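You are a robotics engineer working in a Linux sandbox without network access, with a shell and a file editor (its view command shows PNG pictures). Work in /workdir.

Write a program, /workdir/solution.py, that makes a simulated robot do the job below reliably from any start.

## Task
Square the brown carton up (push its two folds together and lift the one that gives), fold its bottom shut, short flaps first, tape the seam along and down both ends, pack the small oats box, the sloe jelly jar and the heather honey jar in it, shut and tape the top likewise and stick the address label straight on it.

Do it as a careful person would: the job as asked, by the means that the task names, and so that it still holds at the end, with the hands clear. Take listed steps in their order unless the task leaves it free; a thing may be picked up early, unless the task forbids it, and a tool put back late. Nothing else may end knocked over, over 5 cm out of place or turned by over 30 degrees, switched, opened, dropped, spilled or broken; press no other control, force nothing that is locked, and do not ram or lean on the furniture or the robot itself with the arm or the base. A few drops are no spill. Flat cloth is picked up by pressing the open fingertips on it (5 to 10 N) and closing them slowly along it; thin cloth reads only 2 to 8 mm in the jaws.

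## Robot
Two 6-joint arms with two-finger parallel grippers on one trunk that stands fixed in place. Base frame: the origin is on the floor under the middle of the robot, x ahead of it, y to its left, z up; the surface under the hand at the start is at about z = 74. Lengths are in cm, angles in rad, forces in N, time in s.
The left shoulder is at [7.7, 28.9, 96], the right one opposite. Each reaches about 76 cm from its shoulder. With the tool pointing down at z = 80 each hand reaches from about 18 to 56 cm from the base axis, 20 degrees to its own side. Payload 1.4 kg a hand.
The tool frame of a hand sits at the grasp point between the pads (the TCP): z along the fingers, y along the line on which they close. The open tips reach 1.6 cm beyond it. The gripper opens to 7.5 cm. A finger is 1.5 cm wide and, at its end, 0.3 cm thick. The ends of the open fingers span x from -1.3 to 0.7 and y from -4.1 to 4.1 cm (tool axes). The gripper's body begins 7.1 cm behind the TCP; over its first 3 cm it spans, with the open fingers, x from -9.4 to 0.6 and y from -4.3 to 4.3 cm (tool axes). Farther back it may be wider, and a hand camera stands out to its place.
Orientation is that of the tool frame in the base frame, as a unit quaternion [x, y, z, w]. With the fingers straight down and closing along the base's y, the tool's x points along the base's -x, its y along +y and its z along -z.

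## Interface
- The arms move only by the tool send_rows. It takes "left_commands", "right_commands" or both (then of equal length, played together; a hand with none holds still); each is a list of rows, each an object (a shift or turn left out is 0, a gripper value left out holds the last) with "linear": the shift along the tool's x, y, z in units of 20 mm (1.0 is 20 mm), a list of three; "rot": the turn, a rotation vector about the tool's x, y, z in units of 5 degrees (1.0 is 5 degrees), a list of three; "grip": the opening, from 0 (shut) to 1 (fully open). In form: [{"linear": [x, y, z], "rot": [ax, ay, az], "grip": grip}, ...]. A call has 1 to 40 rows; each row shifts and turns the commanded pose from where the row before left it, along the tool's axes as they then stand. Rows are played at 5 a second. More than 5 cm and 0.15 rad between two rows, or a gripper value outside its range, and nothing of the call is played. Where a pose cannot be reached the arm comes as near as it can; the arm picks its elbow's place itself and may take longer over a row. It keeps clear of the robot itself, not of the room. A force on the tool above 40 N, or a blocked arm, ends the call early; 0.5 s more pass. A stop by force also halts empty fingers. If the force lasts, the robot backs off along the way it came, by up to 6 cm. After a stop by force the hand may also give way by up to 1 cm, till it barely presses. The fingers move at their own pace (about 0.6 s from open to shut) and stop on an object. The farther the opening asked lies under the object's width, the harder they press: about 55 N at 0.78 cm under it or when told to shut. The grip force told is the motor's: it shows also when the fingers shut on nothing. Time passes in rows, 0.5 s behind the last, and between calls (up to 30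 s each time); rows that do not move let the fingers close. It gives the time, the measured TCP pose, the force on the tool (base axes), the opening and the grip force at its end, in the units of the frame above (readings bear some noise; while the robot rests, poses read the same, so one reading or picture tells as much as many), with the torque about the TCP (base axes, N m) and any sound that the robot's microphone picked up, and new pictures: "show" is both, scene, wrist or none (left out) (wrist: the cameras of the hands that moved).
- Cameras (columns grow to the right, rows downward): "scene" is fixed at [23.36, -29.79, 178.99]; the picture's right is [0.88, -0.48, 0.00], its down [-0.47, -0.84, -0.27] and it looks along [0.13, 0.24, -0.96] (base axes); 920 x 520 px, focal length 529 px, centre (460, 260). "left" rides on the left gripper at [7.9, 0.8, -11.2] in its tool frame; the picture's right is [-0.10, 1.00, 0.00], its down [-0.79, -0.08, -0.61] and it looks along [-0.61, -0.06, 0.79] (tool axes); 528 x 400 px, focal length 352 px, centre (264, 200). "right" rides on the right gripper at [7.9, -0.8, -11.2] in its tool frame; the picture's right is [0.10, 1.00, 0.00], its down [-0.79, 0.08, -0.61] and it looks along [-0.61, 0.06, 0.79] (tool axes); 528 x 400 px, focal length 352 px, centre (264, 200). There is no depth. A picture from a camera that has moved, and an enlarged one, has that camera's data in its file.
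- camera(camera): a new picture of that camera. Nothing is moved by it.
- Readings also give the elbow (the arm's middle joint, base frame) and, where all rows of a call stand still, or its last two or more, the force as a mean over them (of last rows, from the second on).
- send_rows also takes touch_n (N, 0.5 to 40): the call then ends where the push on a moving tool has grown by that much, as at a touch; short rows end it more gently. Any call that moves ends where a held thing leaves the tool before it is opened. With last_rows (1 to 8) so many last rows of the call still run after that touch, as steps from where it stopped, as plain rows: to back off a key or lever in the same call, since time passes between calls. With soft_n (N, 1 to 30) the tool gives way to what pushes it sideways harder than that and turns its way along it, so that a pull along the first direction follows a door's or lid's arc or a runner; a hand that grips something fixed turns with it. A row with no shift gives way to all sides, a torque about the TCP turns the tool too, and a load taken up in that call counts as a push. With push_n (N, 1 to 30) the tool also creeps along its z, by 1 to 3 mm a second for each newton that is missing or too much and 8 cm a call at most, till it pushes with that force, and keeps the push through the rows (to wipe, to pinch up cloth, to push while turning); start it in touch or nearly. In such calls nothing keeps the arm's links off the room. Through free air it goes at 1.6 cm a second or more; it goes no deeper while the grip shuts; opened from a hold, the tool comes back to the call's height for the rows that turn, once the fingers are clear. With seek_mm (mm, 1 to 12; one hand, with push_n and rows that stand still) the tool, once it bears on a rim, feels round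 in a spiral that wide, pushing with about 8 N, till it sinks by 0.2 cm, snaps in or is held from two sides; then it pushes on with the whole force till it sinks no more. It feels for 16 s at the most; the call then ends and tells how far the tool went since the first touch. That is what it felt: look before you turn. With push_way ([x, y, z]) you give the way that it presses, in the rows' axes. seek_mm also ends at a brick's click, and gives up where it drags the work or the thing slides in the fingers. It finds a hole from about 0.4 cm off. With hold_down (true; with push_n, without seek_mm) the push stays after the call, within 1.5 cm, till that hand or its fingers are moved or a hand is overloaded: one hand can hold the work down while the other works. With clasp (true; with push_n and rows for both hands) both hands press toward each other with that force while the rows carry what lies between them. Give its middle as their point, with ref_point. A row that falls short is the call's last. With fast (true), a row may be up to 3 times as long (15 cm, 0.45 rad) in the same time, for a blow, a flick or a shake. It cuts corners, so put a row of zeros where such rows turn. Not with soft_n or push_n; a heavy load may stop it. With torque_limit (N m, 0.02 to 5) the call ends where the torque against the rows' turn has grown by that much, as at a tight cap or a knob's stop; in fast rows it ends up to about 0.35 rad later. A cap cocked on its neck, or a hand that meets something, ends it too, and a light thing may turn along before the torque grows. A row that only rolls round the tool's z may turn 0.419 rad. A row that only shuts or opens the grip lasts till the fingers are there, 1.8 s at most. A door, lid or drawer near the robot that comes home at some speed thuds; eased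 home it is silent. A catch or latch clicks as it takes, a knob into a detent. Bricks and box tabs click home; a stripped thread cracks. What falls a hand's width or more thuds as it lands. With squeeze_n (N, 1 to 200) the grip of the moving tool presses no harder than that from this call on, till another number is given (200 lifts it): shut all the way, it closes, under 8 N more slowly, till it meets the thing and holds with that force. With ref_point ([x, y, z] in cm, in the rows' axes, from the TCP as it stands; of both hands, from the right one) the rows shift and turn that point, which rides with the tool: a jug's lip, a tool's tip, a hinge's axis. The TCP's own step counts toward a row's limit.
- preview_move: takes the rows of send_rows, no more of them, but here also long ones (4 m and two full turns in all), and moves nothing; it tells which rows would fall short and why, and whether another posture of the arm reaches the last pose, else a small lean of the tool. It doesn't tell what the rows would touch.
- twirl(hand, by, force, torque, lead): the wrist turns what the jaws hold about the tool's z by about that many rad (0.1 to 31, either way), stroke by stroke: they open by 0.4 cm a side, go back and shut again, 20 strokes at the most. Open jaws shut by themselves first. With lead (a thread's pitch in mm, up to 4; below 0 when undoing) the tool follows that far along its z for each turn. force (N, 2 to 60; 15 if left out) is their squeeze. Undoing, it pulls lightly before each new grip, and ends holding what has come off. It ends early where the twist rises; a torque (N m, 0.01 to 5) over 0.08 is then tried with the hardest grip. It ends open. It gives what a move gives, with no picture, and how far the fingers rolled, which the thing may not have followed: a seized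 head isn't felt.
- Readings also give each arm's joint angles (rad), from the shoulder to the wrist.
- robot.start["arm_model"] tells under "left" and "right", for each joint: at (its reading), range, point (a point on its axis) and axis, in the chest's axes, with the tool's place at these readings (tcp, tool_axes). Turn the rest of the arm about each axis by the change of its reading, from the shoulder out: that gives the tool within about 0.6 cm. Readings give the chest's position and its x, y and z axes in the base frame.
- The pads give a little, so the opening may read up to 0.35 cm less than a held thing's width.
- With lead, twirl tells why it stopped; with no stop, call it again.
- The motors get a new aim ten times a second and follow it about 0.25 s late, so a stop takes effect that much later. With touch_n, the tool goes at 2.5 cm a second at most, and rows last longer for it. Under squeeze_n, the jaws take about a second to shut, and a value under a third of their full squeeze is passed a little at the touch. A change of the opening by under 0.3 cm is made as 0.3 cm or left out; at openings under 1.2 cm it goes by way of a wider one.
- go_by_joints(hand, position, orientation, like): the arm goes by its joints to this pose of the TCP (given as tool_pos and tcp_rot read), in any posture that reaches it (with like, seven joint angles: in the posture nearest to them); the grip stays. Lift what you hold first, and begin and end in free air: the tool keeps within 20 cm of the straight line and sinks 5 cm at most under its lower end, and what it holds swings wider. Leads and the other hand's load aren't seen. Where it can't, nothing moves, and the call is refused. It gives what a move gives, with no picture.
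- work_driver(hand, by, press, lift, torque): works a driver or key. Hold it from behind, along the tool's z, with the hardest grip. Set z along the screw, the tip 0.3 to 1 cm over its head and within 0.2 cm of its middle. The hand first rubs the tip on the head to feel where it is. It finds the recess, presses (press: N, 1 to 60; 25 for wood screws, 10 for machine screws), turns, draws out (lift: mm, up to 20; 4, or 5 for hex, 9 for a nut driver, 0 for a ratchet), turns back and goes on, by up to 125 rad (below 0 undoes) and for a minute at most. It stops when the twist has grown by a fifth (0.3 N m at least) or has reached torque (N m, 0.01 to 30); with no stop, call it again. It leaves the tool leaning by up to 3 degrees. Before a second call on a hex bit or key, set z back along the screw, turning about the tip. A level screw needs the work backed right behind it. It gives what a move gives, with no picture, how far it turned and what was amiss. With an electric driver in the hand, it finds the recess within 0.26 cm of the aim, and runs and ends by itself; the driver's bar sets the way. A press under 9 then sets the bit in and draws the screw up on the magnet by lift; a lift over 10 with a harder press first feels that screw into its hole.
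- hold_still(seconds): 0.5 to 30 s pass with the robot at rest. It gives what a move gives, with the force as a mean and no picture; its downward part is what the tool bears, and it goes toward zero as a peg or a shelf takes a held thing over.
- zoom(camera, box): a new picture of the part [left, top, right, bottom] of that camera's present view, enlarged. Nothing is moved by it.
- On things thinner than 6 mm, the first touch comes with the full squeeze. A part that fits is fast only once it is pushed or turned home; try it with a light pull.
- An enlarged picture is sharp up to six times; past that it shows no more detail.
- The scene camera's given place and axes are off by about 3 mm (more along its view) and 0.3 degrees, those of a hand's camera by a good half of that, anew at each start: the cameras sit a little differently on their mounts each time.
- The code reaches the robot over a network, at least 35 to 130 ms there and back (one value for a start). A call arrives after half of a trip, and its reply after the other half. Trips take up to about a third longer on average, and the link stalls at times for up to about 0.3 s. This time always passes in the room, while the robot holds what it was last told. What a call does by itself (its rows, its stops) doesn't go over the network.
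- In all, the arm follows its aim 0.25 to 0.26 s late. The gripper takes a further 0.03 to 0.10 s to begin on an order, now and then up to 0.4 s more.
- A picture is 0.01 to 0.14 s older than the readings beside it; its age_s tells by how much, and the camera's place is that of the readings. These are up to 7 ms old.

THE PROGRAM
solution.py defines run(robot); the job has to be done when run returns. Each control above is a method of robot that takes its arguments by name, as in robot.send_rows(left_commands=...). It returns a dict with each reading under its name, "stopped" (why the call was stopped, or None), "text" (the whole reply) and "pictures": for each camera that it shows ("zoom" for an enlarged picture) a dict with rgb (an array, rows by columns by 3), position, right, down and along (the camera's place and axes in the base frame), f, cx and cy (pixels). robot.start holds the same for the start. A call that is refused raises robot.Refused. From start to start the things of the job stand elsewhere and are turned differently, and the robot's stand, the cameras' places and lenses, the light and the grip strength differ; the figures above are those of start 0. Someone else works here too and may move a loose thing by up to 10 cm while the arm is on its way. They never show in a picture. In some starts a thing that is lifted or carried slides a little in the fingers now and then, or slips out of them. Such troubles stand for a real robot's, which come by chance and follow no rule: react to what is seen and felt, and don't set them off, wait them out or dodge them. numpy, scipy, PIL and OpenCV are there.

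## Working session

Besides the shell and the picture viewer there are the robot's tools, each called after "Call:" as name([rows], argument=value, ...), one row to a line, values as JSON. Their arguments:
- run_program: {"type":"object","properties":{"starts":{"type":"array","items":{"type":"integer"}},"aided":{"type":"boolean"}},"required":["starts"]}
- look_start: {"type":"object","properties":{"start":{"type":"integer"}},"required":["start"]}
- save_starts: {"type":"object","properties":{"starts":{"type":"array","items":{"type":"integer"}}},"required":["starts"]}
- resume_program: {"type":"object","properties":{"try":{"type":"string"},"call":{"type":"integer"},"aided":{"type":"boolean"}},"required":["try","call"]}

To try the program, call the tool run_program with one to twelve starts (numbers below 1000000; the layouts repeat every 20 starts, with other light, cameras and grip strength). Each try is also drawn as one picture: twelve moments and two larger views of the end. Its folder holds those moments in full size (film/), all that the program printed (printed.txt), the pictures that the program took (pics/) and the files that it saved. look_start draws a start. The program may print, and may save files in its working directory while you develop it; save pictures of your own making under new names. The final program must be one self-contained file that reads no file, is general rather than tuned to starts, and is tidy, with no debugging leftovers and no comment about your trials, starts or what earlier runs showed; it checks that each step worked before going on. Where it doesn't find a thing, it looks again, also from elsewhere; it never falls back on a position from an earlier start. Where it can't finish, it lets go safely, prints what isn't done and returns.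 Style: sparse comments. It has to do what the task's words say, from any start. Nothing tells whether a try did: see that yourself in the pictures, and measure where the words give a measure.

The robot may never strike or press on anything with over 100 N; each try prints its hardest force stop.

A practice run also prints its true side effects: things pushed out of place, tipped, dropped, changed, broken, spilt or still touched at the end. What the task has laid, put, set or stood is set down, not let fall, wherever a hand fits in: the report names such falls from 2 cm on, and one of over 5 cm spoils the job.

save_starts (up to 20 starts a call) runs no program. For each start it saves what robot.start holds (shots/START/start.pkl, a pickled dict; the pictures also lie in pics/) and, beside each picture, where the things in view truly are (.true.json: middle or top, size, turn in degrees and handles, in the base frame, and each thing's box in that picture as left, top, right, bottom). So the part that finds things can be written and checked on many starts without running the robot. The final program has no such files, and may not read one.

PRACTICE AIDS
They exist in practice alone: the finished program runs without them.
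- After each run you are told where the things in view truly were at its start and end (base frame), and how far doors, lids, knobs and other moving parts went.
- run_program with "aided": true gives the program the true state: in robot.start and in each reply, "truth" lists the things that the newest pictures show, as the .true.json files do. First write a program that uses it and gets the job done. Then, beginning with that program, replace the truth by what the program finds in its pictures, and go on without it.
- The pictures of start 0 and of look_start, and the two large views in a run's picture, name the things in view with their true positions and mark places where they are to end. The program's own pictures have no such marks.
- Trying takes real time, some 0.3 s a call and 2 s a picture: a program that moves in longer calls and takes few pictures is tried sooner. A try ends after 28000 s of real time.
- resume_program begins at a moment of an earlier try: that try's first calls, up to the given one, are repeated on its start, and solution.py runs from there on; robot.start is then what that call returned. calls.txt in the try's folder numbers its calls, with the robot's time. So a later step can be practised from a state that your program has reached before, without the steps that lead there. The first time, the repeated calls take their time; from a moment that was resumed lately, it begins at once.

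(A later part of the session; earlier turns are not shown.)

View /workdir/pics/z.jpg

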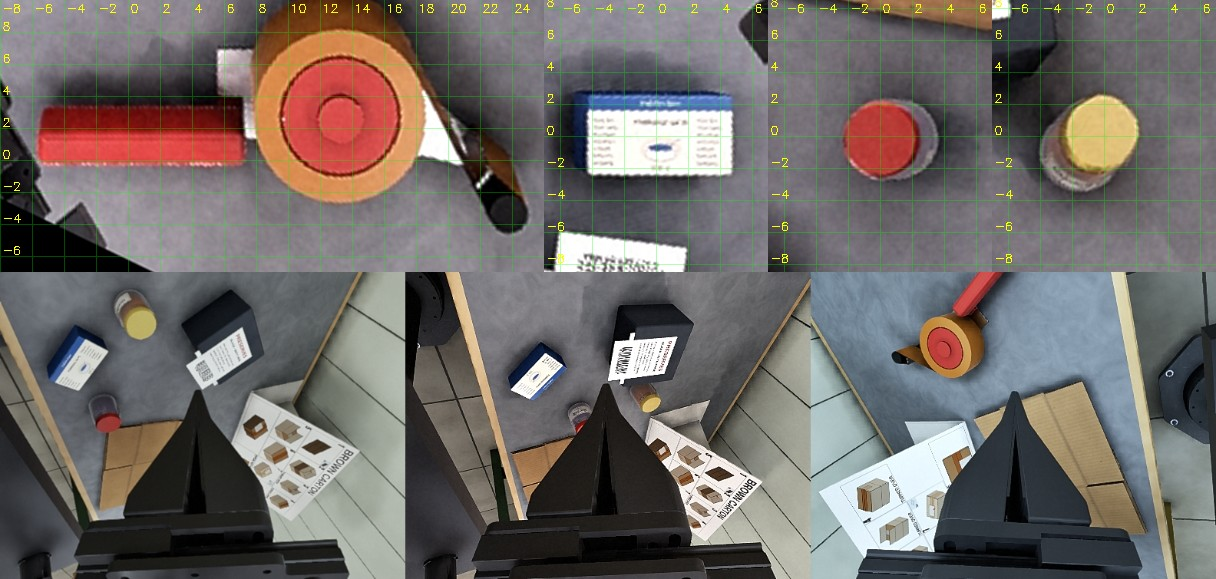

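```bash
cd /workdir/dev; wc -l kin.py rig.py body.py job.py see.py s_*.py dbg.py; cat b.sh; cat kin.py rig.py body.py job.py
```

```text
  123 kin.py
  138 rig.py
  147 body.py
   96 job.py
  118 see.py
  252 s_flaps.py
  158 s_open.py
   58 s_pack.py
  143 s_tape.py
  234 dbg.py
 1467 total
cd /workdir/dev; [ -n "$2" ] && python3 res.py $2 $3; ./build.sh kin.py rig.py body.py job.py see.py s_open.py s_flaps.py s_tape.py s_pack.py dbg.py $([ -n "$2" ] && echo resume.py) $1
import itertools
import math
import numpy as np
import cv2
from scipy.ndimage import correlate1d, map_coordinates
from scipy.optimize import least_squares
from scipy.spatial.transform import Rotation

TABLE = 74.0
X, Y, Z = np.eye(3)
rad, deg = math.radians, math.degrees


def vec(*a):
    return np.array(a, float)


def unit(v):
    v = np.asarray(v, float)
    return v / np.linalg.norm(v)


def wrap(a, period=2 * math.pi):
    return (a + period / 2) % period - period / 2


def turn(axis, angle):
    return Rotation.from_rotvec(unit(axis) * angle).as_matrix()


def rotvec(R):
    return Rotation.from_matrix(R).as_rotvec()


def pose(p=(0, 0, 0), R=np.eye(3)):
    T = np.eye(4)
    T[:3, :3], T[:3, 3] = R, p
    return T


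def inv(T):
    return pose(-T[:3, :3].T @ T[:3, 3], T[:3, :3].T)


def apply(T, p):
    return np.asarray(p, float) @ T[:3, :3].T + T[:3, 3]


def axes(z, x=None, y=None):
    """Tool orientation with the fingers along z and its x (or y) as near as can be to the given one."""
    z = unit(z)
    x = unit(np.cross(y, z)) if x is None else unit(np.asarray(x, float) - z * np.dot(x, z))
    return np.column_stack([x, np.cross(z, x), z])


def blend(A, B, s):
    R = A[:3, :3] @ Rotation.from_rotvec(s * rotvec(A[:3, :3].T @ B[:3, :3])).as_matrix()
    return pose(A[:3, 3] + s * (B[:3, 3] - A[:3, 3]), R)


def gap(A, B):
    return np.linalg.norm(A[:3, 3] - B[:3, 3]), np.linalg.norm(rotvec(A[:3, :3].T @ B[:3, :3]))


# ---------------------------------------------------------------- arm kinematics

UPPER, FORE, BEND, LINK, HAND, OFFSET = 26.4, 25.22, 0.2402, 7.39, 16.68, 4.4
LOW = vec(-2.58, -1.535, 0.035, -1.535, 0.035, -2.059)
HIGH = vec(3.02, 2.059, 3.054, 1.535, 3.106, 2.059)
TIP = vec(-0.2, 0, 1.6)
SIDE = {"left": 1.0, "right": -1.0}


def chain(hand, q):
    """Tool pose and the shoulder, elbow, wrist and hand-joint places for joint angles q."""
    s = SIDE[hand]
    out = vec(math.cos(q[0]), -s * math.sin(q[0]), 0)
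    side = np.cross(Z, out)
    lean = lambda a: math.sin(a) * out + math.cos(a) * Z
    shoulder = vec(6, 30 * s, 96) + 2 * out
    elbow = shoulder + UPPER * lean(q[1])
    wrist = elbow + FORE * lean(q[1] + q[2] - BEND)
    d = lean(q[1] + q[2] + q[3])
    joint = wrist + LINK * d
    x0 = np.cross(side, d)
    z = math.sin(q[4]) * d - s * math.cos(q[4]) * side
    x = math.cos(q[5]) * x0 - s * math.sin(q[5]) * np.cross(z, x0)
    return pose(joint + HAND * z + OFFSET * x, np.column_stack([x, np.cross(z, x), z])), (shoulder, elbow, wrist, joint)


def solve(hand, T):
    """Joint angles for a tool pose and the least room to any limit (below 0: out of reach)."""
    s = SIDE[hand]
    x, z = T[:3, 0], T[:3, 2]
    joint = T[:3, 3] - OFFSET * x - HAND * z - vec(6, 30 * s, 96)
    a = math.atan2(joint[1], joint[0])
    out = vec(math.cos(a), math.sin(a), 0)
    side = vec(-out[1], out[0], 0)
    pitch = wrap(math.atan2(z @ out, z[2]) - 2.4) + 2.4
    d = math.sin(pitch) * out + math.cos(pitch) * Z
    r, h = joint @ out - 2 - LINK * math.sin(pitch), joint[2] - LINK * math.cos(pitch)
    reach = math.hypot(r, h)
    inner = math.acos(max(-1, min(1, (reach ** 2 - UPPER ** 2 - FORE ** 2) / (2 * UPPER * FORE))))
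    q1 = wrap(math.atan2(r, h) - 1) + 1 - math.atan2(FORE * math.sin(inner), UPPER + FORE * math.cos(inner))
    x0 = np.cross(side, d)
    q = vec(-s * a, q1, inner + BEND, pitch - q1 - inner - BEND, math.atan2(z @ d, -s * (z @ side)),
            math.atan2(-s * (x @ np.cross(z, x0)), x @ x0))
    room = min((q - LOW).min(), (HIGH - q).min(), (UPPER + FORE - 0.5 - reach) / 10)
    return q, room


def ease(hand, T, at=TIP, spare=0.06):
    """The pose nearest to T that the arm can take, with the tool's point `at` left in place."""
    q, room = solve(hand, T)
    if room >= spare:
        return T
    low, high = LOW + spare, HIGH - spare
    low[2] = 0.62

    def miss(q):
        A = chain(hand, q)[0]
        return np.r_[apply(A, at) - apply(T, at), 0.5 * rotvec(A[:3, :3].T @ T[:3, :3])]
    return chain(hand, least_squares(miss, np.clip(q, low + 1e-3, high - 1e-3), bounds=(low, high)).x)[0]


# ---------------------------------------------------------------- motion

DOWN = axes(-Z, x=-X)
OPENING = 7.5


class Failed(Exception):
    pass


class Rig:
    """Keeps both arms' commanded poses and turns waypoints into rows."""

    def __init__(self, robot):
        self.robot, self.last = robot, robot.start
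        self.aim = {h: self.at(h) for h in SIDE}
        self.opening = {h: None for h in SIDE}

    def at(self, hand):
        return pose(self.last[hand + "_tool_pos"], Rotation.from_quat(self.last[hand + "_tcp_rot"]).as_matrix())

    def force(self, hand):
        return vec(*self.last[hand + "_contact_force"])

    def width(self, hand):
        return self.last[hand + "_width"]

    def play(self, paths, grips=None, **options):
        """Plays one pose a row for each hand. Gives the reason of a stop, or None."""
        n = max(len(p) for p in paths.values())
        paths = {h: [self.aim[h]] + [ease(h, T, spare=0.015) for T in list(p) + [p[-1]] * (n - len(p))] for h, p in paths.items()}
        parts = [max(math.ceil(max(np.divide(gap(p[i], p[i + 1]), (4.95, 0.149))) + 1e-9) for p in paths.values()) for i in range(n)]
        source = [i for i, m in enumerate(parts) for _ in range(m)]
        paths = {h: p[:1] + [blend(p[i], p[i + 1], (k + 1) / m) for i, m in enumerate(parts) for k in range(m)] for h, p in paths.items()}
        n = len(source)
        for first in range(0, n, 40):
            call = {}
            for h, path in paths.items():
                rows = []
                for i in range(first, min(first + 40, n)):
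                    step = inv(path[i]) @ path[i + 1]
                    row = {"linear": (step[:3, 3] / 2).tolist(), "rot": (rotvec(step[:3, :3]) / rad(5)).tolist()}
                    if grips and grips.get(h) is not None:
                        g = grips[h][min(source[i], len(grips[h]) - 1)] if np.ndim(grips[h]) else grips[h]
                        row["grip"] = float(np.clip(g / OPENING, 0, 1))
                    rows.append(row)
                call[h + "_commands"] = rows
            self.last = self.robot.send_rows(**call, **options)
            stop = self.last["stopped"] or ("out of reach" if "out of reach" in self.last["text"] else None)
            for h, path in paths.items():
                part = path[first:first + 41]
                self.aim[h] = self.nearest(h, part) if stop else part[-1]
            if "commanded pose is now the measured one" in self.last["text"]:
                self.aim = {h: self.at(h) for h in SIDE}
            if stop:
                return stop
        return None

    def nearest(self, hand, path):
        here = self.at(hand)
        fine = [blend(a, b, s) for a, b in zip(path, path[1:]) for s in np.linspace(0, 1, 11)]
        return min(fine, key=lambda T: gap(T, here)[0] + 5 * gap(T, here)[1])

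    def move(self, left=None, right=None, speed=15.0, spin=0.6, grips=None, rest=0, **options):
        """Straight moves through waypoints; with both hands, their legs are played together."""
        ways = {h: [w] if np.ndim(w) == 2 else list(w) for h, w in (("left", left), ("right", right)) if w is not None}
        legs = max(len(w) for w in ways.values())
        paths, at = {h: [] for h in ways}, dict(self.aim)
        for k in range(legs):
            to = {h: w[min(k, len(w) - 1)] for h, w in ways.items()}
            n = max(max(gap(at[h], to[h])[0] / min(speed / 5, 4.9), gap(at[h], to[h])[1] / min(spin / 5, 0.147)) for h in ways)
            n = max(1, math.ceil(n - 1e-6))
            for h in ways:
                paths[h] += [blend(at[h], to[h], (i + 1) / n) for i in range(n)]
            at.update(to)
        for h in paths:
            paths[h] += [paths[h][-1]] * rest
        return self.play(paths, grips, **options)

    def go(self, hand, way, grip=None, **options):
        return self.move(**{hand: way}, grips={hand: grip}, **options)

    def by_joints(self, hand, way, speed):
        """Rows that follow the joints' straight way through the waypoints."""
        qs = [np.clip(solve(hand, T)[0], LOW, HIGH) for T in way]
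        fine = [blend(way[0], chain(hand, qs[0])[0], s) for s in np.linspace(0, 1, 21)]
        fine += [chain(hand, a + (b - a) * s)[0] for a, b in zip(qs, qs[1:]) for s in np.linspace(0, 1, 101)]
        path, at = [], way[0]
        for T, after in zip(fine, fine[1:]):
            d, a = gap(at, after)
            if d > speed / 5 or a > 0.14:
                path.append(T)
                at = T
        return path + [fine[-1]]

    def jaws(self, hand, opening, **options):
        return self.play({hand: [self.aim[hand]] * 2}, {hand: opening}, **options)

    def shift(self, hand, by, **options):
        return self.go(hand, pose(by) @ self.aim[hand], **options)

    def settle(self, hand, goal, tries=2, within=0.2):
        """Takes up the lag of the soft joints."""
        for _ in range(tries):
            here = self.at(hand)
            d, a = gap(here, goal)
            if d < within and a < 0.02:
                break
            aim = self.aim[hand]
            self.go(hand, pose(aim[:3, 3] + goal[:3, 3] - here[:3, 3], goal[:3, :3] @ here[:3, :3].T @ aim[:3, :3]))

    def picture(self, camera, box=None):
        if box is None:
            return self.robot.camera(camera=camera)["pictures"][camera]
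        return self.robot.zoom(camera=camera, box=[int(round(b)) for b in box])["pictures"]["zoom"]


def project(pic, p):
    d = np.asarray(p, float) - pic["position"]
    depth = d @ pic["along"]
    return np.stack([pic["cx"] + pic["f"] * (d @ pic["right"]) / depth, pic["cy"] + pic["f"] * (d @ pic["down"]) / depth], -1)


def ray(pic, uv):
    uv = np.asarray(uv, float)
    return (pic["along"] + (uv[..., :1] - pic["cx"]) / pic["f"] * pic["right"] + (uv[..., 1:] - pic["cy"]) / pic["f"] * pic["down"])


def on_level(pic, uv, z):
    d = ray(pic, uv)
    return pic["position"] + d * (z - pic["position"][2]) / d[..., 2:]


def mount(hand):
    s = SIDE[hand]
    return vec(7.9, 0.8 * s, -11.2), axes(vec(-0.61, -0.06 * s, 0.79), x=vec(-0.10 * s, 1, 0))


STIFF = vec(80, 80, 80, 10, 10, 10)


def tip(p, R, at=TIP):
    """Tool pose that has its point `at` on p."""
    return pose(np.asarray(p, float) - R @ at, R)


def stiffness(hand, T, at):
    """Force for each cm that a point of the tool is held off its aim."""
    q = solve(hand, T)[0]
    J = np.array([apply(chain(hand, q + 1e-4 * d)[0], at) - apply(chain(hand, q)[0], at) for d in np.eye(6)]) / 1e-4
    return np.linalg.inv(J.T @ (J / STIFF[:, None]) / 100)


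def pushing(hand, T, *loads):
    """The aim that brings the soft arm to T while it exerts these (force, tool point) loads."""
    q = solve(hand, T)[0]
    here, near = chain(hand, q)[0], [chain(hand, q + 1e-4 * d)[0] for d in np.eye(6)]
    torque = np.zeros(6)
    for load in loads:
        force, at = load if isinstance(load, tuple) else (load, TIP)
        torque += [(apply(N, at) - apply(here, at)) @ force / 1e-2 for N in near]
    return chain(hand, np.clip(q + torque / STIFF, LOW + 0.02, HIGH - 0.02))[0]


# ---------------------------------------------------------------- room to move

FINGER = vec((-0.3, 0.15, 1.2, 0.4), (-0.3, 0.3, 0.0, 0.6), (-1.8, 0.3, -0.4, 0.6), (-0.2, 0.6, -1.8, 0.8), (-2.2, 0.6, -2.2, 0.8),
             (-4.2, 0.7, -2.4, 0.8), (-0.6, 1.2, -4.0, 1.2), (-3.4, 1.2, -4.4, 1.2), (-6.2, 1.2, -4.2, 1.2),
             (-0.9, 1.6, -6.0, 1.6), (-4.4, 1.6, -6.0, 1.6), (-7.9, 1.6, -6.0, 1.6))
PALM = vec(*[(x, y, -7.9, 1.3) for x in (-8.4, -4.4, -0.4) for y in (-3.3, 0, 3.3)],
           *[(-4.4, 0, z, 3.0) for z in (-10.5, -13.5, -16.7)], (1.5, 0, -12.5, 1.5), (5, 0, -13, 1.5), (8.6, 0, -12.1, 2.2))
TIPS, LINKS = 10, 14


def balls(hand, T, opening=0.0, load=(), joints=None):
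    """Rows of centre and radius: the fingertips first, then the hand, what it holds, and the arm."""
    one = FINGER + vec(0, opening / 2, 0, 0)
    local = np.vstack([np.stack([one, one * vec(1, -1, 1, 1)], 1).reshape(-1, 4), PALM, np.reshape(load, (-1, 4))])
    shoulder, elbow, wrist, joint = joints or chain(hand, solve(hand, T)[0])[1]
    arm = np.vstack([(wrist + joint) / 2, np.linspace(wrist, elbow, 6), np.linspace(elbow, shoulder, 7)])
    return np.column_stack([np.vstack([apply(T, local[:, :3]), arm]), np.r_[local[:, 3], [3.6] * 7, [4.1] * 6, 5.5]])


def block(T, size, rounding=0.0):
    return inv(T), np.asarray(size, float) / 2 - rounding, rounding


def clearance(cloud, blocks):
    least = 99.0
    for back, half, rounding in blocks:
        d = np.abs(apply(back, cloud[:, :3])) - half
        least = min(least, (np.linalg.norm(np.maximum(d, 0), axis=1) + np.minimum(d.max(1), 0) - cloud[:, 3]).min() - rounding)
    return least


def apart(one, other):
    return (np.linalg.norm(one[:, None, :3] - other[:, :3], axis=2) - one[:, None, 3] - other[:, 3]).min()


STAND = block(pose((-4, 0, 55.4)), (40, 80, 60))


def margin(hand, T, blocks=(), opening=0.0, load=(), worked=(), other=None):
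    """Least room in cm to the joints' ends, the robot, the table and the blocks; the fingertips may touch `worked`."""
    q, room = solve(hand, T)
    if room < -0.02:
        return 30 * room
    joints = chain(hand, q)[1]
    cloud = balls(hand, T, opening, load, joints)
    return min(30 * room, clearance(cloud[:-7], [STAND, *blocks]), apart(cloud[:-12], cloud[-7:]),
               1.0 + (cloud[TIPS:, 2] - cloud[TIPS:, 3]).min() - TABLE, 1.0 + clearance(cloud[TIPS:], worked),
               99 if other is None else apart(cloud, other) - 1.5)


# ---------------------------------------------------------------- the carton

LONG, SHORT, BOARD, FLAP = 11.0, 7.5, 0.35, 7.5
HINGE = {"front": 5.08, "back": 5.08, "left": 4.62, "right": 4.62}


class Carton:
    """Its frame has x along the front wall, y from there inward and z toward the end that is worked on."""

    def __init__(self, T, angle=math.pi / 2, flaps=None, lower=None):
        self.T, self.angle = T, angle
        self.flaps = dict(flaps or dict.fromkeys(HINGE, 0.0))
        self.lower = dict(lower or dict.fromkeys(HINGE, 0.0))
        self.a, self.b, self.u, self.o = T[:3].T

    def but(self, T=None, angle=None, **flaps):
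        return Carton(self.T if T is None else T, self.angle if angle is None else angle, {**self.flaps, **flaps}, self.lower)

    def wall(self, name):
        """Middle of the wall's inner face, the way along it, its inward normal and half its length."""
        s = self.a * math.cos(self.angle) + self.b * math.sin(self.angle)
        m = np.cross(s, self.u)
        return {"front": (self.o - SHORT * s, self.a, self.b, LONG), "back": (self.o + SHORT * s, self.a, -self.b, LONG),
                "left": (self.o - LONG * self.a, s, m, SHORT), "right": (self.o + LONG * self.a, s, -m, SHORT)}[name]

    def panels(self):
        """Frame (x along, y toward the free edge, z outward) and size of each wall and flap."""
        found = {}
        for name, h in HINGE.items():
            middle, along, inward, half = self.wall(name)
            parts = {name: (middle, self.u, -inward, 2 * h)}
            for key, up, f in ((name + " flap", self.u, self.flaps[name]), (name + " lower", -self.u, self.lower[name])):
                way = up * math.cos(f) + inward * math.sin(f)
                parts[key] = middle + h * up + FLAP / 2 * way, way, up * math.sin(f) - inward * math.cos(f), FLAP
            for key, (p, way, out, width) in parts.items():
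                found[key] = pose(p + BOARD / 2 * out, np.column_stack([along, way, out])), vec(2 * half, width, BOARD)
        return found

    def blocks(self, *skip):
        return [block(*panel) for name, panel in self.panels().items() if name not in skip]

    def cloud(self):
        grid = vec(*[(x, y, 0) for x in np.linspace(-0.5, 0.5, 6) for y in (-0.5, 0, 0.5)])
        points = np.vstack([apply(T, grid * size) for T, size in self.panels().values()])
        return np.column_stack([points, np.full(len(points), 0.2)])


def level(way):
    way = unit(np.asarray(way) * [1, 1, 0])
    return way, np.cross(Z, way)


def heading(angle):
    return vec(math.cos(angle), math.sin(angle), 0)


def azimuth(way):
    return math.atan2(way[1], way[0])


def lying(front, yaw, angle):
    """The carton on its front wall, whose middle is over this spot, with its bottom toward the robot."""
    a, n = level(heading(yaw))
    o = vec(front[0], front[1], TABLE + BOARD) + SHORT * (a * math.cos(angle) + Z * math.sin(angle))
    return Carton(pose(o, np.column_stack([a, Z, -n])), angle)


def standing(spot, yaw, height, angle=math.pi / 2):
    return Carton(pose((spot[0], spot[1], TABLE + height), turn(Z, yaw)), angle)


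# ---------------------------------------------------------------- getting about

OTHER = {"left": "right", "right": "left"}
ASIDE = {"left": chain("left", vec(-0.15, -0.3, 1.75, 1.3, 1.3, -1.45))[0], "right": chain("right", vec(-0.55, -0.3, 1.75, 1.25, 1.6, -1.55))[0]}


def joint_path(hand, way, step=3.0):
    qs = [np.clip(solve(hand, T)[0], LOW, HIGH) for T in way]
    path = [chain(hand, qs[0])[0]]
    for a, b in zip(qs, qs[1:]):
        n = max(1, math.ceil(np.abs(b - a) @ (30, 30, 22, 14, 10, 7) / step))
        path += [chain(hand, a + (b - a) * (i + 1) / n)[0] for i in range(n)]
    return path


def backed(T, by, up=0.0):
    return pose(T[:3, 3] - by * T[:3, 2] + up * Z, T[:3, :3])


class Mover(Rig):
    """Finds ways for the hands round what stands on the table."""

    def __init__(self, robot):
        super().__init__(robot)
        self.things, self.carton = {}, None
        self.load, self.weight = {h: () for h in SIDE}, {h: () for h in SIDE}

    def around(self, *skip):
        return [b for name, parts in self.things.items() if name not in skip for b in parts]

    def cloud(self, hand, T=None):
        return balls(hand, self.at(hand) if T is None else T, self.width(hand), self.load[hand])

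    def bearing(self, hand, T, *loads):
        return pushing(hand, T, *self.weight[hand], *loads) if self.weight[hand] or loads else T

    def route(self, hand, goal, opening, other):
        start, blocks = self.at(hand), self.around() + (self.carton.blocks() if self.carton else [])
        room = lambda T: margin(hand, T, blocks, opening, self.load[hand], other=other)
        ends = room(start), room(goal)

        def lack(way, worst):
            most = -9.0
            for T in joint_path(hand, [start] + way)[1:-1]:
                far = [gap(T, E)[0] + 6 * gap(T, E)[1] for E in (start, goal)]
                most = max(most, min(2.0, *(e - 0.3 + 0.25 * d for e, d in zip(ends, far))) - room(T))
                if most >= worst:
                    break
            return most

        def ways():
            yield [goal]
            off = lambda T, back, up: ease(hand, backed(T, back, up), spare=0.1)
            steps = (3, 3), (0, 6), (7, 0), (6, 8), (0, 14), (8, 18)
            for one, two in sorted(((p, q) for p in steps for q in steps), key=lambda pq: sum(pq[0] + pq[1])):
                yield [off(start, *one), off(goal, *two), goal]
            luck = np.random.default_rng(0)
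            for _ in range(120):
                q = (solve(hand, start)[0] + solve(hand, goal)[0]) / 2 + luck.normal(0, 0.4, 6) - vec(0.1, 0.3, 0, 0, 0, 0)
                one, two = (steps[i] for i in luck.integers(0, 4, 2))
                yield [off(start, *one), chain(hand, np.clip(q, LOW + 0.15, HIGH - 0.15))[0], off(goal, *two), goal]
        best = 99.0, None
        for way in ways():
            short = lack(way, best[0])
            if short < best[0]:
                best = short, way
            if short <= 0:
                break
        return best

    def travel(self, left=None, right=None, grips=None, speed=24.0):
        """Takes one hand or both through free air."""
        goals = {h: T for h, T in (("left", left), ("right", right)) if T is not None}
        grips = grips or {}
        wide = {h: max(self.width(h), grips.get(h) or 0) for h in goals}
        plans = []
        for order in [list(goals), list(goals)[::-1]][:len(goals)]:
            at, plan = {h: self.at(h) for h in SIDE}, {}
            for h in order:
                plan[h] = self.route(h, goals[h], wide[h], self.cloud(OTHER[h], at[OTHER[h]]))
                at[h] = goals[h]
            plans.append((max(short for short, _ in plan.values()), {h: way for h, (_, way) in plan.items()}))
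            if plans[-1][0] <= 0:
                break
        short, ways = min(plans, key=lambda p: p[0])
        if short > 0: print('   ! tight way', round(short,1), *[(h,min((why(h,T,self.around()+(self.carton.blocks() if self.carton else []),wide[h],self.load[h],other=self.cloud(OTHER[h])) for T in joint_path(h,[self.at(h)]+w)),key=lambda t:float(t.split(':')[1]))) for h,w in ways.items()])
        paths = {h: self.by_joints(h, [self.at(h)] + way, speed) for h, way in ways.items()}
        together = len(paths) == 2 and all(
            apart(*(self.cloud(h, p[min(i, len(p) - 1)]) for h, p in paths.items())) > 3 for i in range(max(map(len, paths.values()))))
        for part in [paths] if together else [{h: p} for h, p in paths.items()]:
            stop = self.play({h: [self.bearing(h, T) for T in p] for h, p in part.items()}, grips)
            if stop:
                return stop
        return None
```

```bash
cd /workdir/dev; cat see.py ptools.py lay.py tools.py
```

```text
# ---------------------------------------------------------------- seeing

def ramp(value, low, high):
    return np.clip((value - low) / (high - low), 0, 1)


def pixels(pic, step=1):
    v, u = np.mgrid[0:pic["rgb"].shape[0]:step, 0:pic["rgb"].shape[1]:step]
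    return np.stack([u, v], -1) + 0.5


def table_colour(pic):
    """The commonest colour, warm ones aside, where the table must be."""
    uv = pixels(pic, 3)
    x, y, _ = np.moveaxis(on_level(pic, uv, TABLE), -1, 0)
    log = np.log(cv2.blur(pic["rgb"].astype(np.float32), (5, 5))[::3, ::3] + 1)
    log = log[(x > 30) & (x < 75) & (y > -65) & (y < 35) & (ray(pic, uv)[..., 2] < 0) & (log[..., 1] > 4.1) & (log[..., 1] < 5.2)]
    warm = log[:, 0] - log[:, 2]
    return np.exp(np.median(log[warm < np.percentile(warm, 20) + 0.1], 0))


class View:
    """A picture with its colours measured against the table's, and the balls that hide things in it."""

    def __init__(self, pic, grey, hiding):
        self.pic, self.eye, self.hiding = pic, pic["position"], hiding
        log = np.log(cv2.GaussianBlur(pic["rgb"].astype(np.float32), (0, 0), 0.8) / grey.astype(np.float32) + 0.05)
        self.light, self.red, self.yellow = log[..., 1], log[..., 0] - log[..., 1], log[..., 1] - log[..., 2]
        self.brown = ramp(self.red + self.yellow, 0.12, 0.55)

    def read(self, layer, uv):
        return map_coordinates(layer, [uv[..., 1] - 0.5, uv[..., 0] - 0.5], order=1, mode="nearest")

    def clear(self, uv, depth, border=3):
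        """Whether these pixels are in the picture and free of the arms up to that depth."""
        d = ray(self.pic, uv)
        length = np.linalg.norm(d, axis=-1)
        centres = self.hiding[:, :3] - self.eye
        along = d @ centres.T / length[:, None]
        hidden = ((centres ** 2).sum(1) - along ** 2 < self.hiding[:, 3] ** 2) & (along > 0) & (along - self.hiding[:, 3] < (depth * length)[:, None])
        return ~hidden.any(1) & (uv > border).all(1) & (uv < vec(*self.light.shape[::-1]) - border).all(1)

    def cast(self, uv, frames, sizes):
        """Depth of the first box behind each pixel, and which it is (-1: none)."""
        d = ray(self.pic, uv) @ frames[:, :3, :3] + 1e-9
        o = np.einsum("nj,njk->nk", self.eye - frames[:, :3, 3], frames[:, :3, :3])[:, None]
        middle, half = -o / d, sizes[:, None] / 2 / np.abs(d)
        near, far = (middle - half).max(-1), (middle + half).min(-1)
        depth = np.where((near < far) & (near > 0), near, np.inf)
        return depth.min(0), np.where(np.isfinite(depth.min(0)), depth.argmin(0), -1)

    def outline(self, frames, sizes):
        """Places on the boxes' common outline: box, place on it, pixel, outward normal and pixels to a cm."""
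        box, local, way = [], [], []
        for i, size in enumerate(sizes):
            for k in np.flatnonzero(size > 1):
                for signs in itertools.product((-0.5, 0.5), repeat=2):
                    for s in (np.arange(n := int(size[k] / 1.2)) + 0.5) / n - 0.5:
                        box.append(i), local.append((*signs[:k], s, *signs[k:]) * size), way.append(frames[i, :3, k])
        box, local = np.array(box), np.array(local)
        p = placed(frames[box], local)
        depth = np.maximum((p - self.eye) @ self.pic["along"], 1)
        uv, scale = project(self.pic, p), self.pic["f"] / depth
        normal = (project(self.pic, p + 0.1 * np.array(way)) - uv) @ vec((0, 1), (-1, 0))
        length = np.linalg.norm(normal, axis=1)
        normal /= length[:, None] + 1e-9
        empty = lambda cm, keep: self.cast((uv + cm * scale[:, None] * normal)[keep], frames, sizes)[1] < 0
        keep = np.flatnonzero((depth > 4) & (length > 0.03 * scale) & self.clear(uv, depth))
        one, other = empty(0.03, keep), empty(-0.03, keep)
        normal[keep[other]] *= -1
        keep = keep[one != other]
        keep = keep[empty(0.6, keep)]
        keep = keep[~empty(-0.5, keep)]
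        return box[keep], local[keep], uv[keep], normal[keep], scale[keep]

    def steps(self, layer, uv, normal, scale, reach):
        """How far out, in cm, the layer steps down best, and by how much."""
        cm = np.linspace(-reach - 0.5, reach + 0.5, 61)
        along = uv[:, None] + (scale[:, None] * cm)[..., None] * normal[:, None]
        n = max(2, round(0.45 / (cm[1] - cm[0])))
        taper = np.arange(n, 0, -1) / (n * (n + 1) / 2)
        fall = correlate1d(self.read(layer, along), np.r_[taper[::-1], 0, -taper], axis=1, mode="nearest")
        best = (fall - 0.3 * (cm / (reach + 0.5)) ** 2).argmax(1).clip(1, 59)
        a, b, c = (fall[np.arange(len(uv)), best + k] for k in (-1, 0, 1))
        return cm[best] + (cm[1] - cm[0]) * np.clip((c - a) / (2 * np.maximum(2 * b - a - c, 1e-3)), -1, 1), b


def placed(frames, local):
    return np.einsum("nij,nj->ni", frames[:, :3, :3], local) + frames[:, :3, 3]


def fit(views, shape, start, spread, layer="brown", reaches=(3, 2, 1.2, 0.7, 0.4), expected=None):
    """Moves the boxes that shape(x) gives onto the outlines in the views.
    Gives x, its information matrix and the share of the outline that was met."""
    x, expected, prior = np.array(start, float), start if expected is None else expected, np.diag(1 / np.square(spread))
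    for reach in reaches:
        frames, sizes = shape(x)
        nudged = [shape(x + 1e-3 * d)[0] for d in np.eye(len(x))]
        J, miss, strength = [], [], []
        for view in views:
            box, local, uv, normal, scale = view.outline(frames, sizes)
            off, fall = view.steps(getattr(view, layer), uv, normal, scale, reach)
            J.append(np.column_stack([((project(view.pic, placed(F[box], local)) - uv) * normal).sum(1) / scale / 1e-3 for F in nudged]))
            miss.append(off), strength.append(ramp(fall, 0.15, 0.5))
        J, miss, strength = np.vstack(J), np.concatenate(miss), np.concatenate(strength)
        step = np.zeros(len(x))
        for width in reach * vec(1, 0.6, 0.4, 0.3):
            weight = strength / (1 + ((miss - J @ step) / width) ** 2) ** 2 / (0.25 + reach / 3) ** 2
            known = J.T @ (weight[:, None] * J)
            step = np.linalg.solve(known + prior, J.T @ (weight * miss) + prior @ (expected - x))
        x += step
    return x, known, (strength * (np.abs(miss - J @ step) < 0.25)).sum() / (len(miss) + 3)


def boxes(parts):
    return tuple(np.array(column) for column in zip(*parts))
exec(open('/workdir/dev/tools.py').read())
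for _f in ('body','job','see'): exec(open(f'/workdir/dev/{_f}.py').read())
import pickle, time, io, contextlib
_d=open('/workdir/dev/dbg.py').read(); QUIET=False
exec(_d[_d.index('def carton_true'):_d.index('def spy')]); exec(_d[_d.index('def true_carton'):_d.index('def why')].replace("rig.picture('scene')","pass").replace('; true_things(rig)',''))
def logged(run):
    d=glob.glob('/workdir/runs/%03d_*'%run)[0]; L=pickle.load(open(d+'/log.pkl','rb'))
    fs=sorted(glob.glob(d+'/pics/*.png'),key=lambda f:int(os.path.basename(f).split('_')[0]))[-len(L):]
    return list(zip(fs,L))
class _T: pass
def truly(l,guess=None):
    r=_T(); r._truth=l['truth']
    with contextlib.redirect_stdout(io.StringIO()): return true_carton(r,guess or standing((35,-10),rad(-80),12))
def arms(l,grow=1.3,own=None):
    return np.vstack([balls(h,l[h],l['last'][h+'_width'])[:-LINKS-3 if h==own else None]+vec(0,0,0,0.3 if h==own else grow) for h in SIDE])
def draw(view,shape,x,layer='brown',k=1):
    im=cv2.resize(view.pic['rgb'],None,fx=k,fy=k,interpolation=cv2.INTER_CUBIC)
    box,local,uv,n,sc=view.outline(*shape(x)); off,fall=view.steps(getattr(view,layer),uv,n,sc,0.5)
    for p,o,f in zip(uv,off,fall): cv2.circle(im,(int(p[0]*k),int(p[1]*k)),2,(0,255,0) if f>0.3 and abs(o)<0.25 else (255,0,255),-1)
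    return im
def grid(ims,cols,w):
    h=int(w*ims[0].shape[0]/ims[0].shape[1]); ims=[cv2.resize(i,(w,h),interpolation=cv2.INTER_AREA) for i in ims]
    while len(ims)%cols: ims.append(0*ims[0])
    save(np.vstack([np.hstack(ims[i:i+cols]) for i in range(0,len(ims),cols)]))
def remote(view,c,span=44,n=400):
    u,v=project(view.pic,c); k=view.pic['f']/((c-view.eye)@view.pic['along'])*span/2
    return lambda im,z=1: cv2.warpAffine(im,np.array([[n/2/k/z,0,n/2-u*n/2/k],[0,n/2/k/z,n/2-v*n/2/k]]),(n,n),flags=cv2.INTER_AREA)
exec(open('/workdir/dev/tools.py').read())
import pickle
def survey(s):
    d=glob.glob(f'/workdir/runs/01[45]_start{s}')[0]
    T={}
    for c in ['scene','left','right']:
        for t in json.load(open(f'/workdir/shots/{s}/pics/000_{c}.true.json'))['things']: T[t['name']]=t
    for l in pickle.load(open(d+'/log.pkl','rb')):
        for t in l['truth']: T[t['name']]=t
    P={c:load(sorted(glob.glob(d+f'/pics/*_{c}.png'))[-1]) for c in ('scene','left','right')}
    return T,P
if __name__=='__main__':
    ims=[]
    for s in range(20):
        T,P=survey(s)
        F=pose((0,0,74),np.column_stack([-Y,X,Z]))
        im=ortho(P['scene'],F,(-45,85),(0,90),k=3.4,grid=10)
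        cv2.putText(im,str(s),(5,40),0,1,(255,0,0),2)
        ims.append(im)
        g=T.get('red tape gun'); l=T.get('carton leaflet')
        print(s,'gun',g and (g['handles'][0][:2],g['yaw']),'leaf',l and (l['centre'][:2],l['yaw']))
    save(np.vstack([np.hstack(ims[i:i+4]) for i in range(0,20,4)]))
import json, glob, os, sys
exec(open('/workdir/dev/kin.py').read()+open('/workdir/dev/rig.py').read())
from PIL import Image
np.set_printoptions(precision=2, suppress=True, linewidth=160)
def load(f):
    p=json.load(open(f[:-4]+'.json')); p={k:(np.array(v) if isinstance(v,list) else v) for k,v in p.items()}
    p['rgb']=np.array(Image.open(f).convert('RGB')); return p
def latest():
    return sorted(glob.glob('/workdir/runs/*'),key=lambda s:int(os.path.basename(s).split('_')[0]))[-1]
def ortho(p,T,ur,vr,k=20,grid=2):
    us=np.arange(ur[0],ur[1],1/k); vs=np.arange(vr[1],vr[0],-1/k)
    U,V=np.meshgrid(us,vs)
    uv=project(p,apply(T,np.stack([U,V,0*U],-1))).astype(np.float32)-0.5
    im=cv2.remap(p['rgb'],uv[...,0],uv[...,1],cv2.INTER_CUBIC)
    if grid:
        o=im.copy()
        for u in np.arange(math.ceil(ur[0]/grid)*grid,ur[1],grid):
            x=int(round((u-ur[0])*k)); cv2.line(o,(x,0),(x,o.shape[0]),(0,255,0),1); cv2.putText(im,f'{u:g}',(x+2,12),0,0.4,(255,255,0));cv2.putText(o,f'{u:g}',(x+2,12),0,0.4,(255,255,0))
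        for v in np.arange(math.ceil(vr[0]/grid)*grid,vr[1],grid):
            y=int(round((vr[1]-v)*k)); cv2.line(o,(0,y),(o.shape[1],y),(0,255,0),1); cv2.putText(im,f'{v:g}',(2,y-2),0,0.4,(255,255,0));cv2.putText(o,f'{v:g}',(2,y-2),0,0.4,(255,255,0))
        im=cv2.addWeighted(im,0.7,o,0.3,0)
    return im
def save(im,name='z'):
    Image.fromarray(im).save(f'/workdir/pics/{name}.jpg',quality=90)
```

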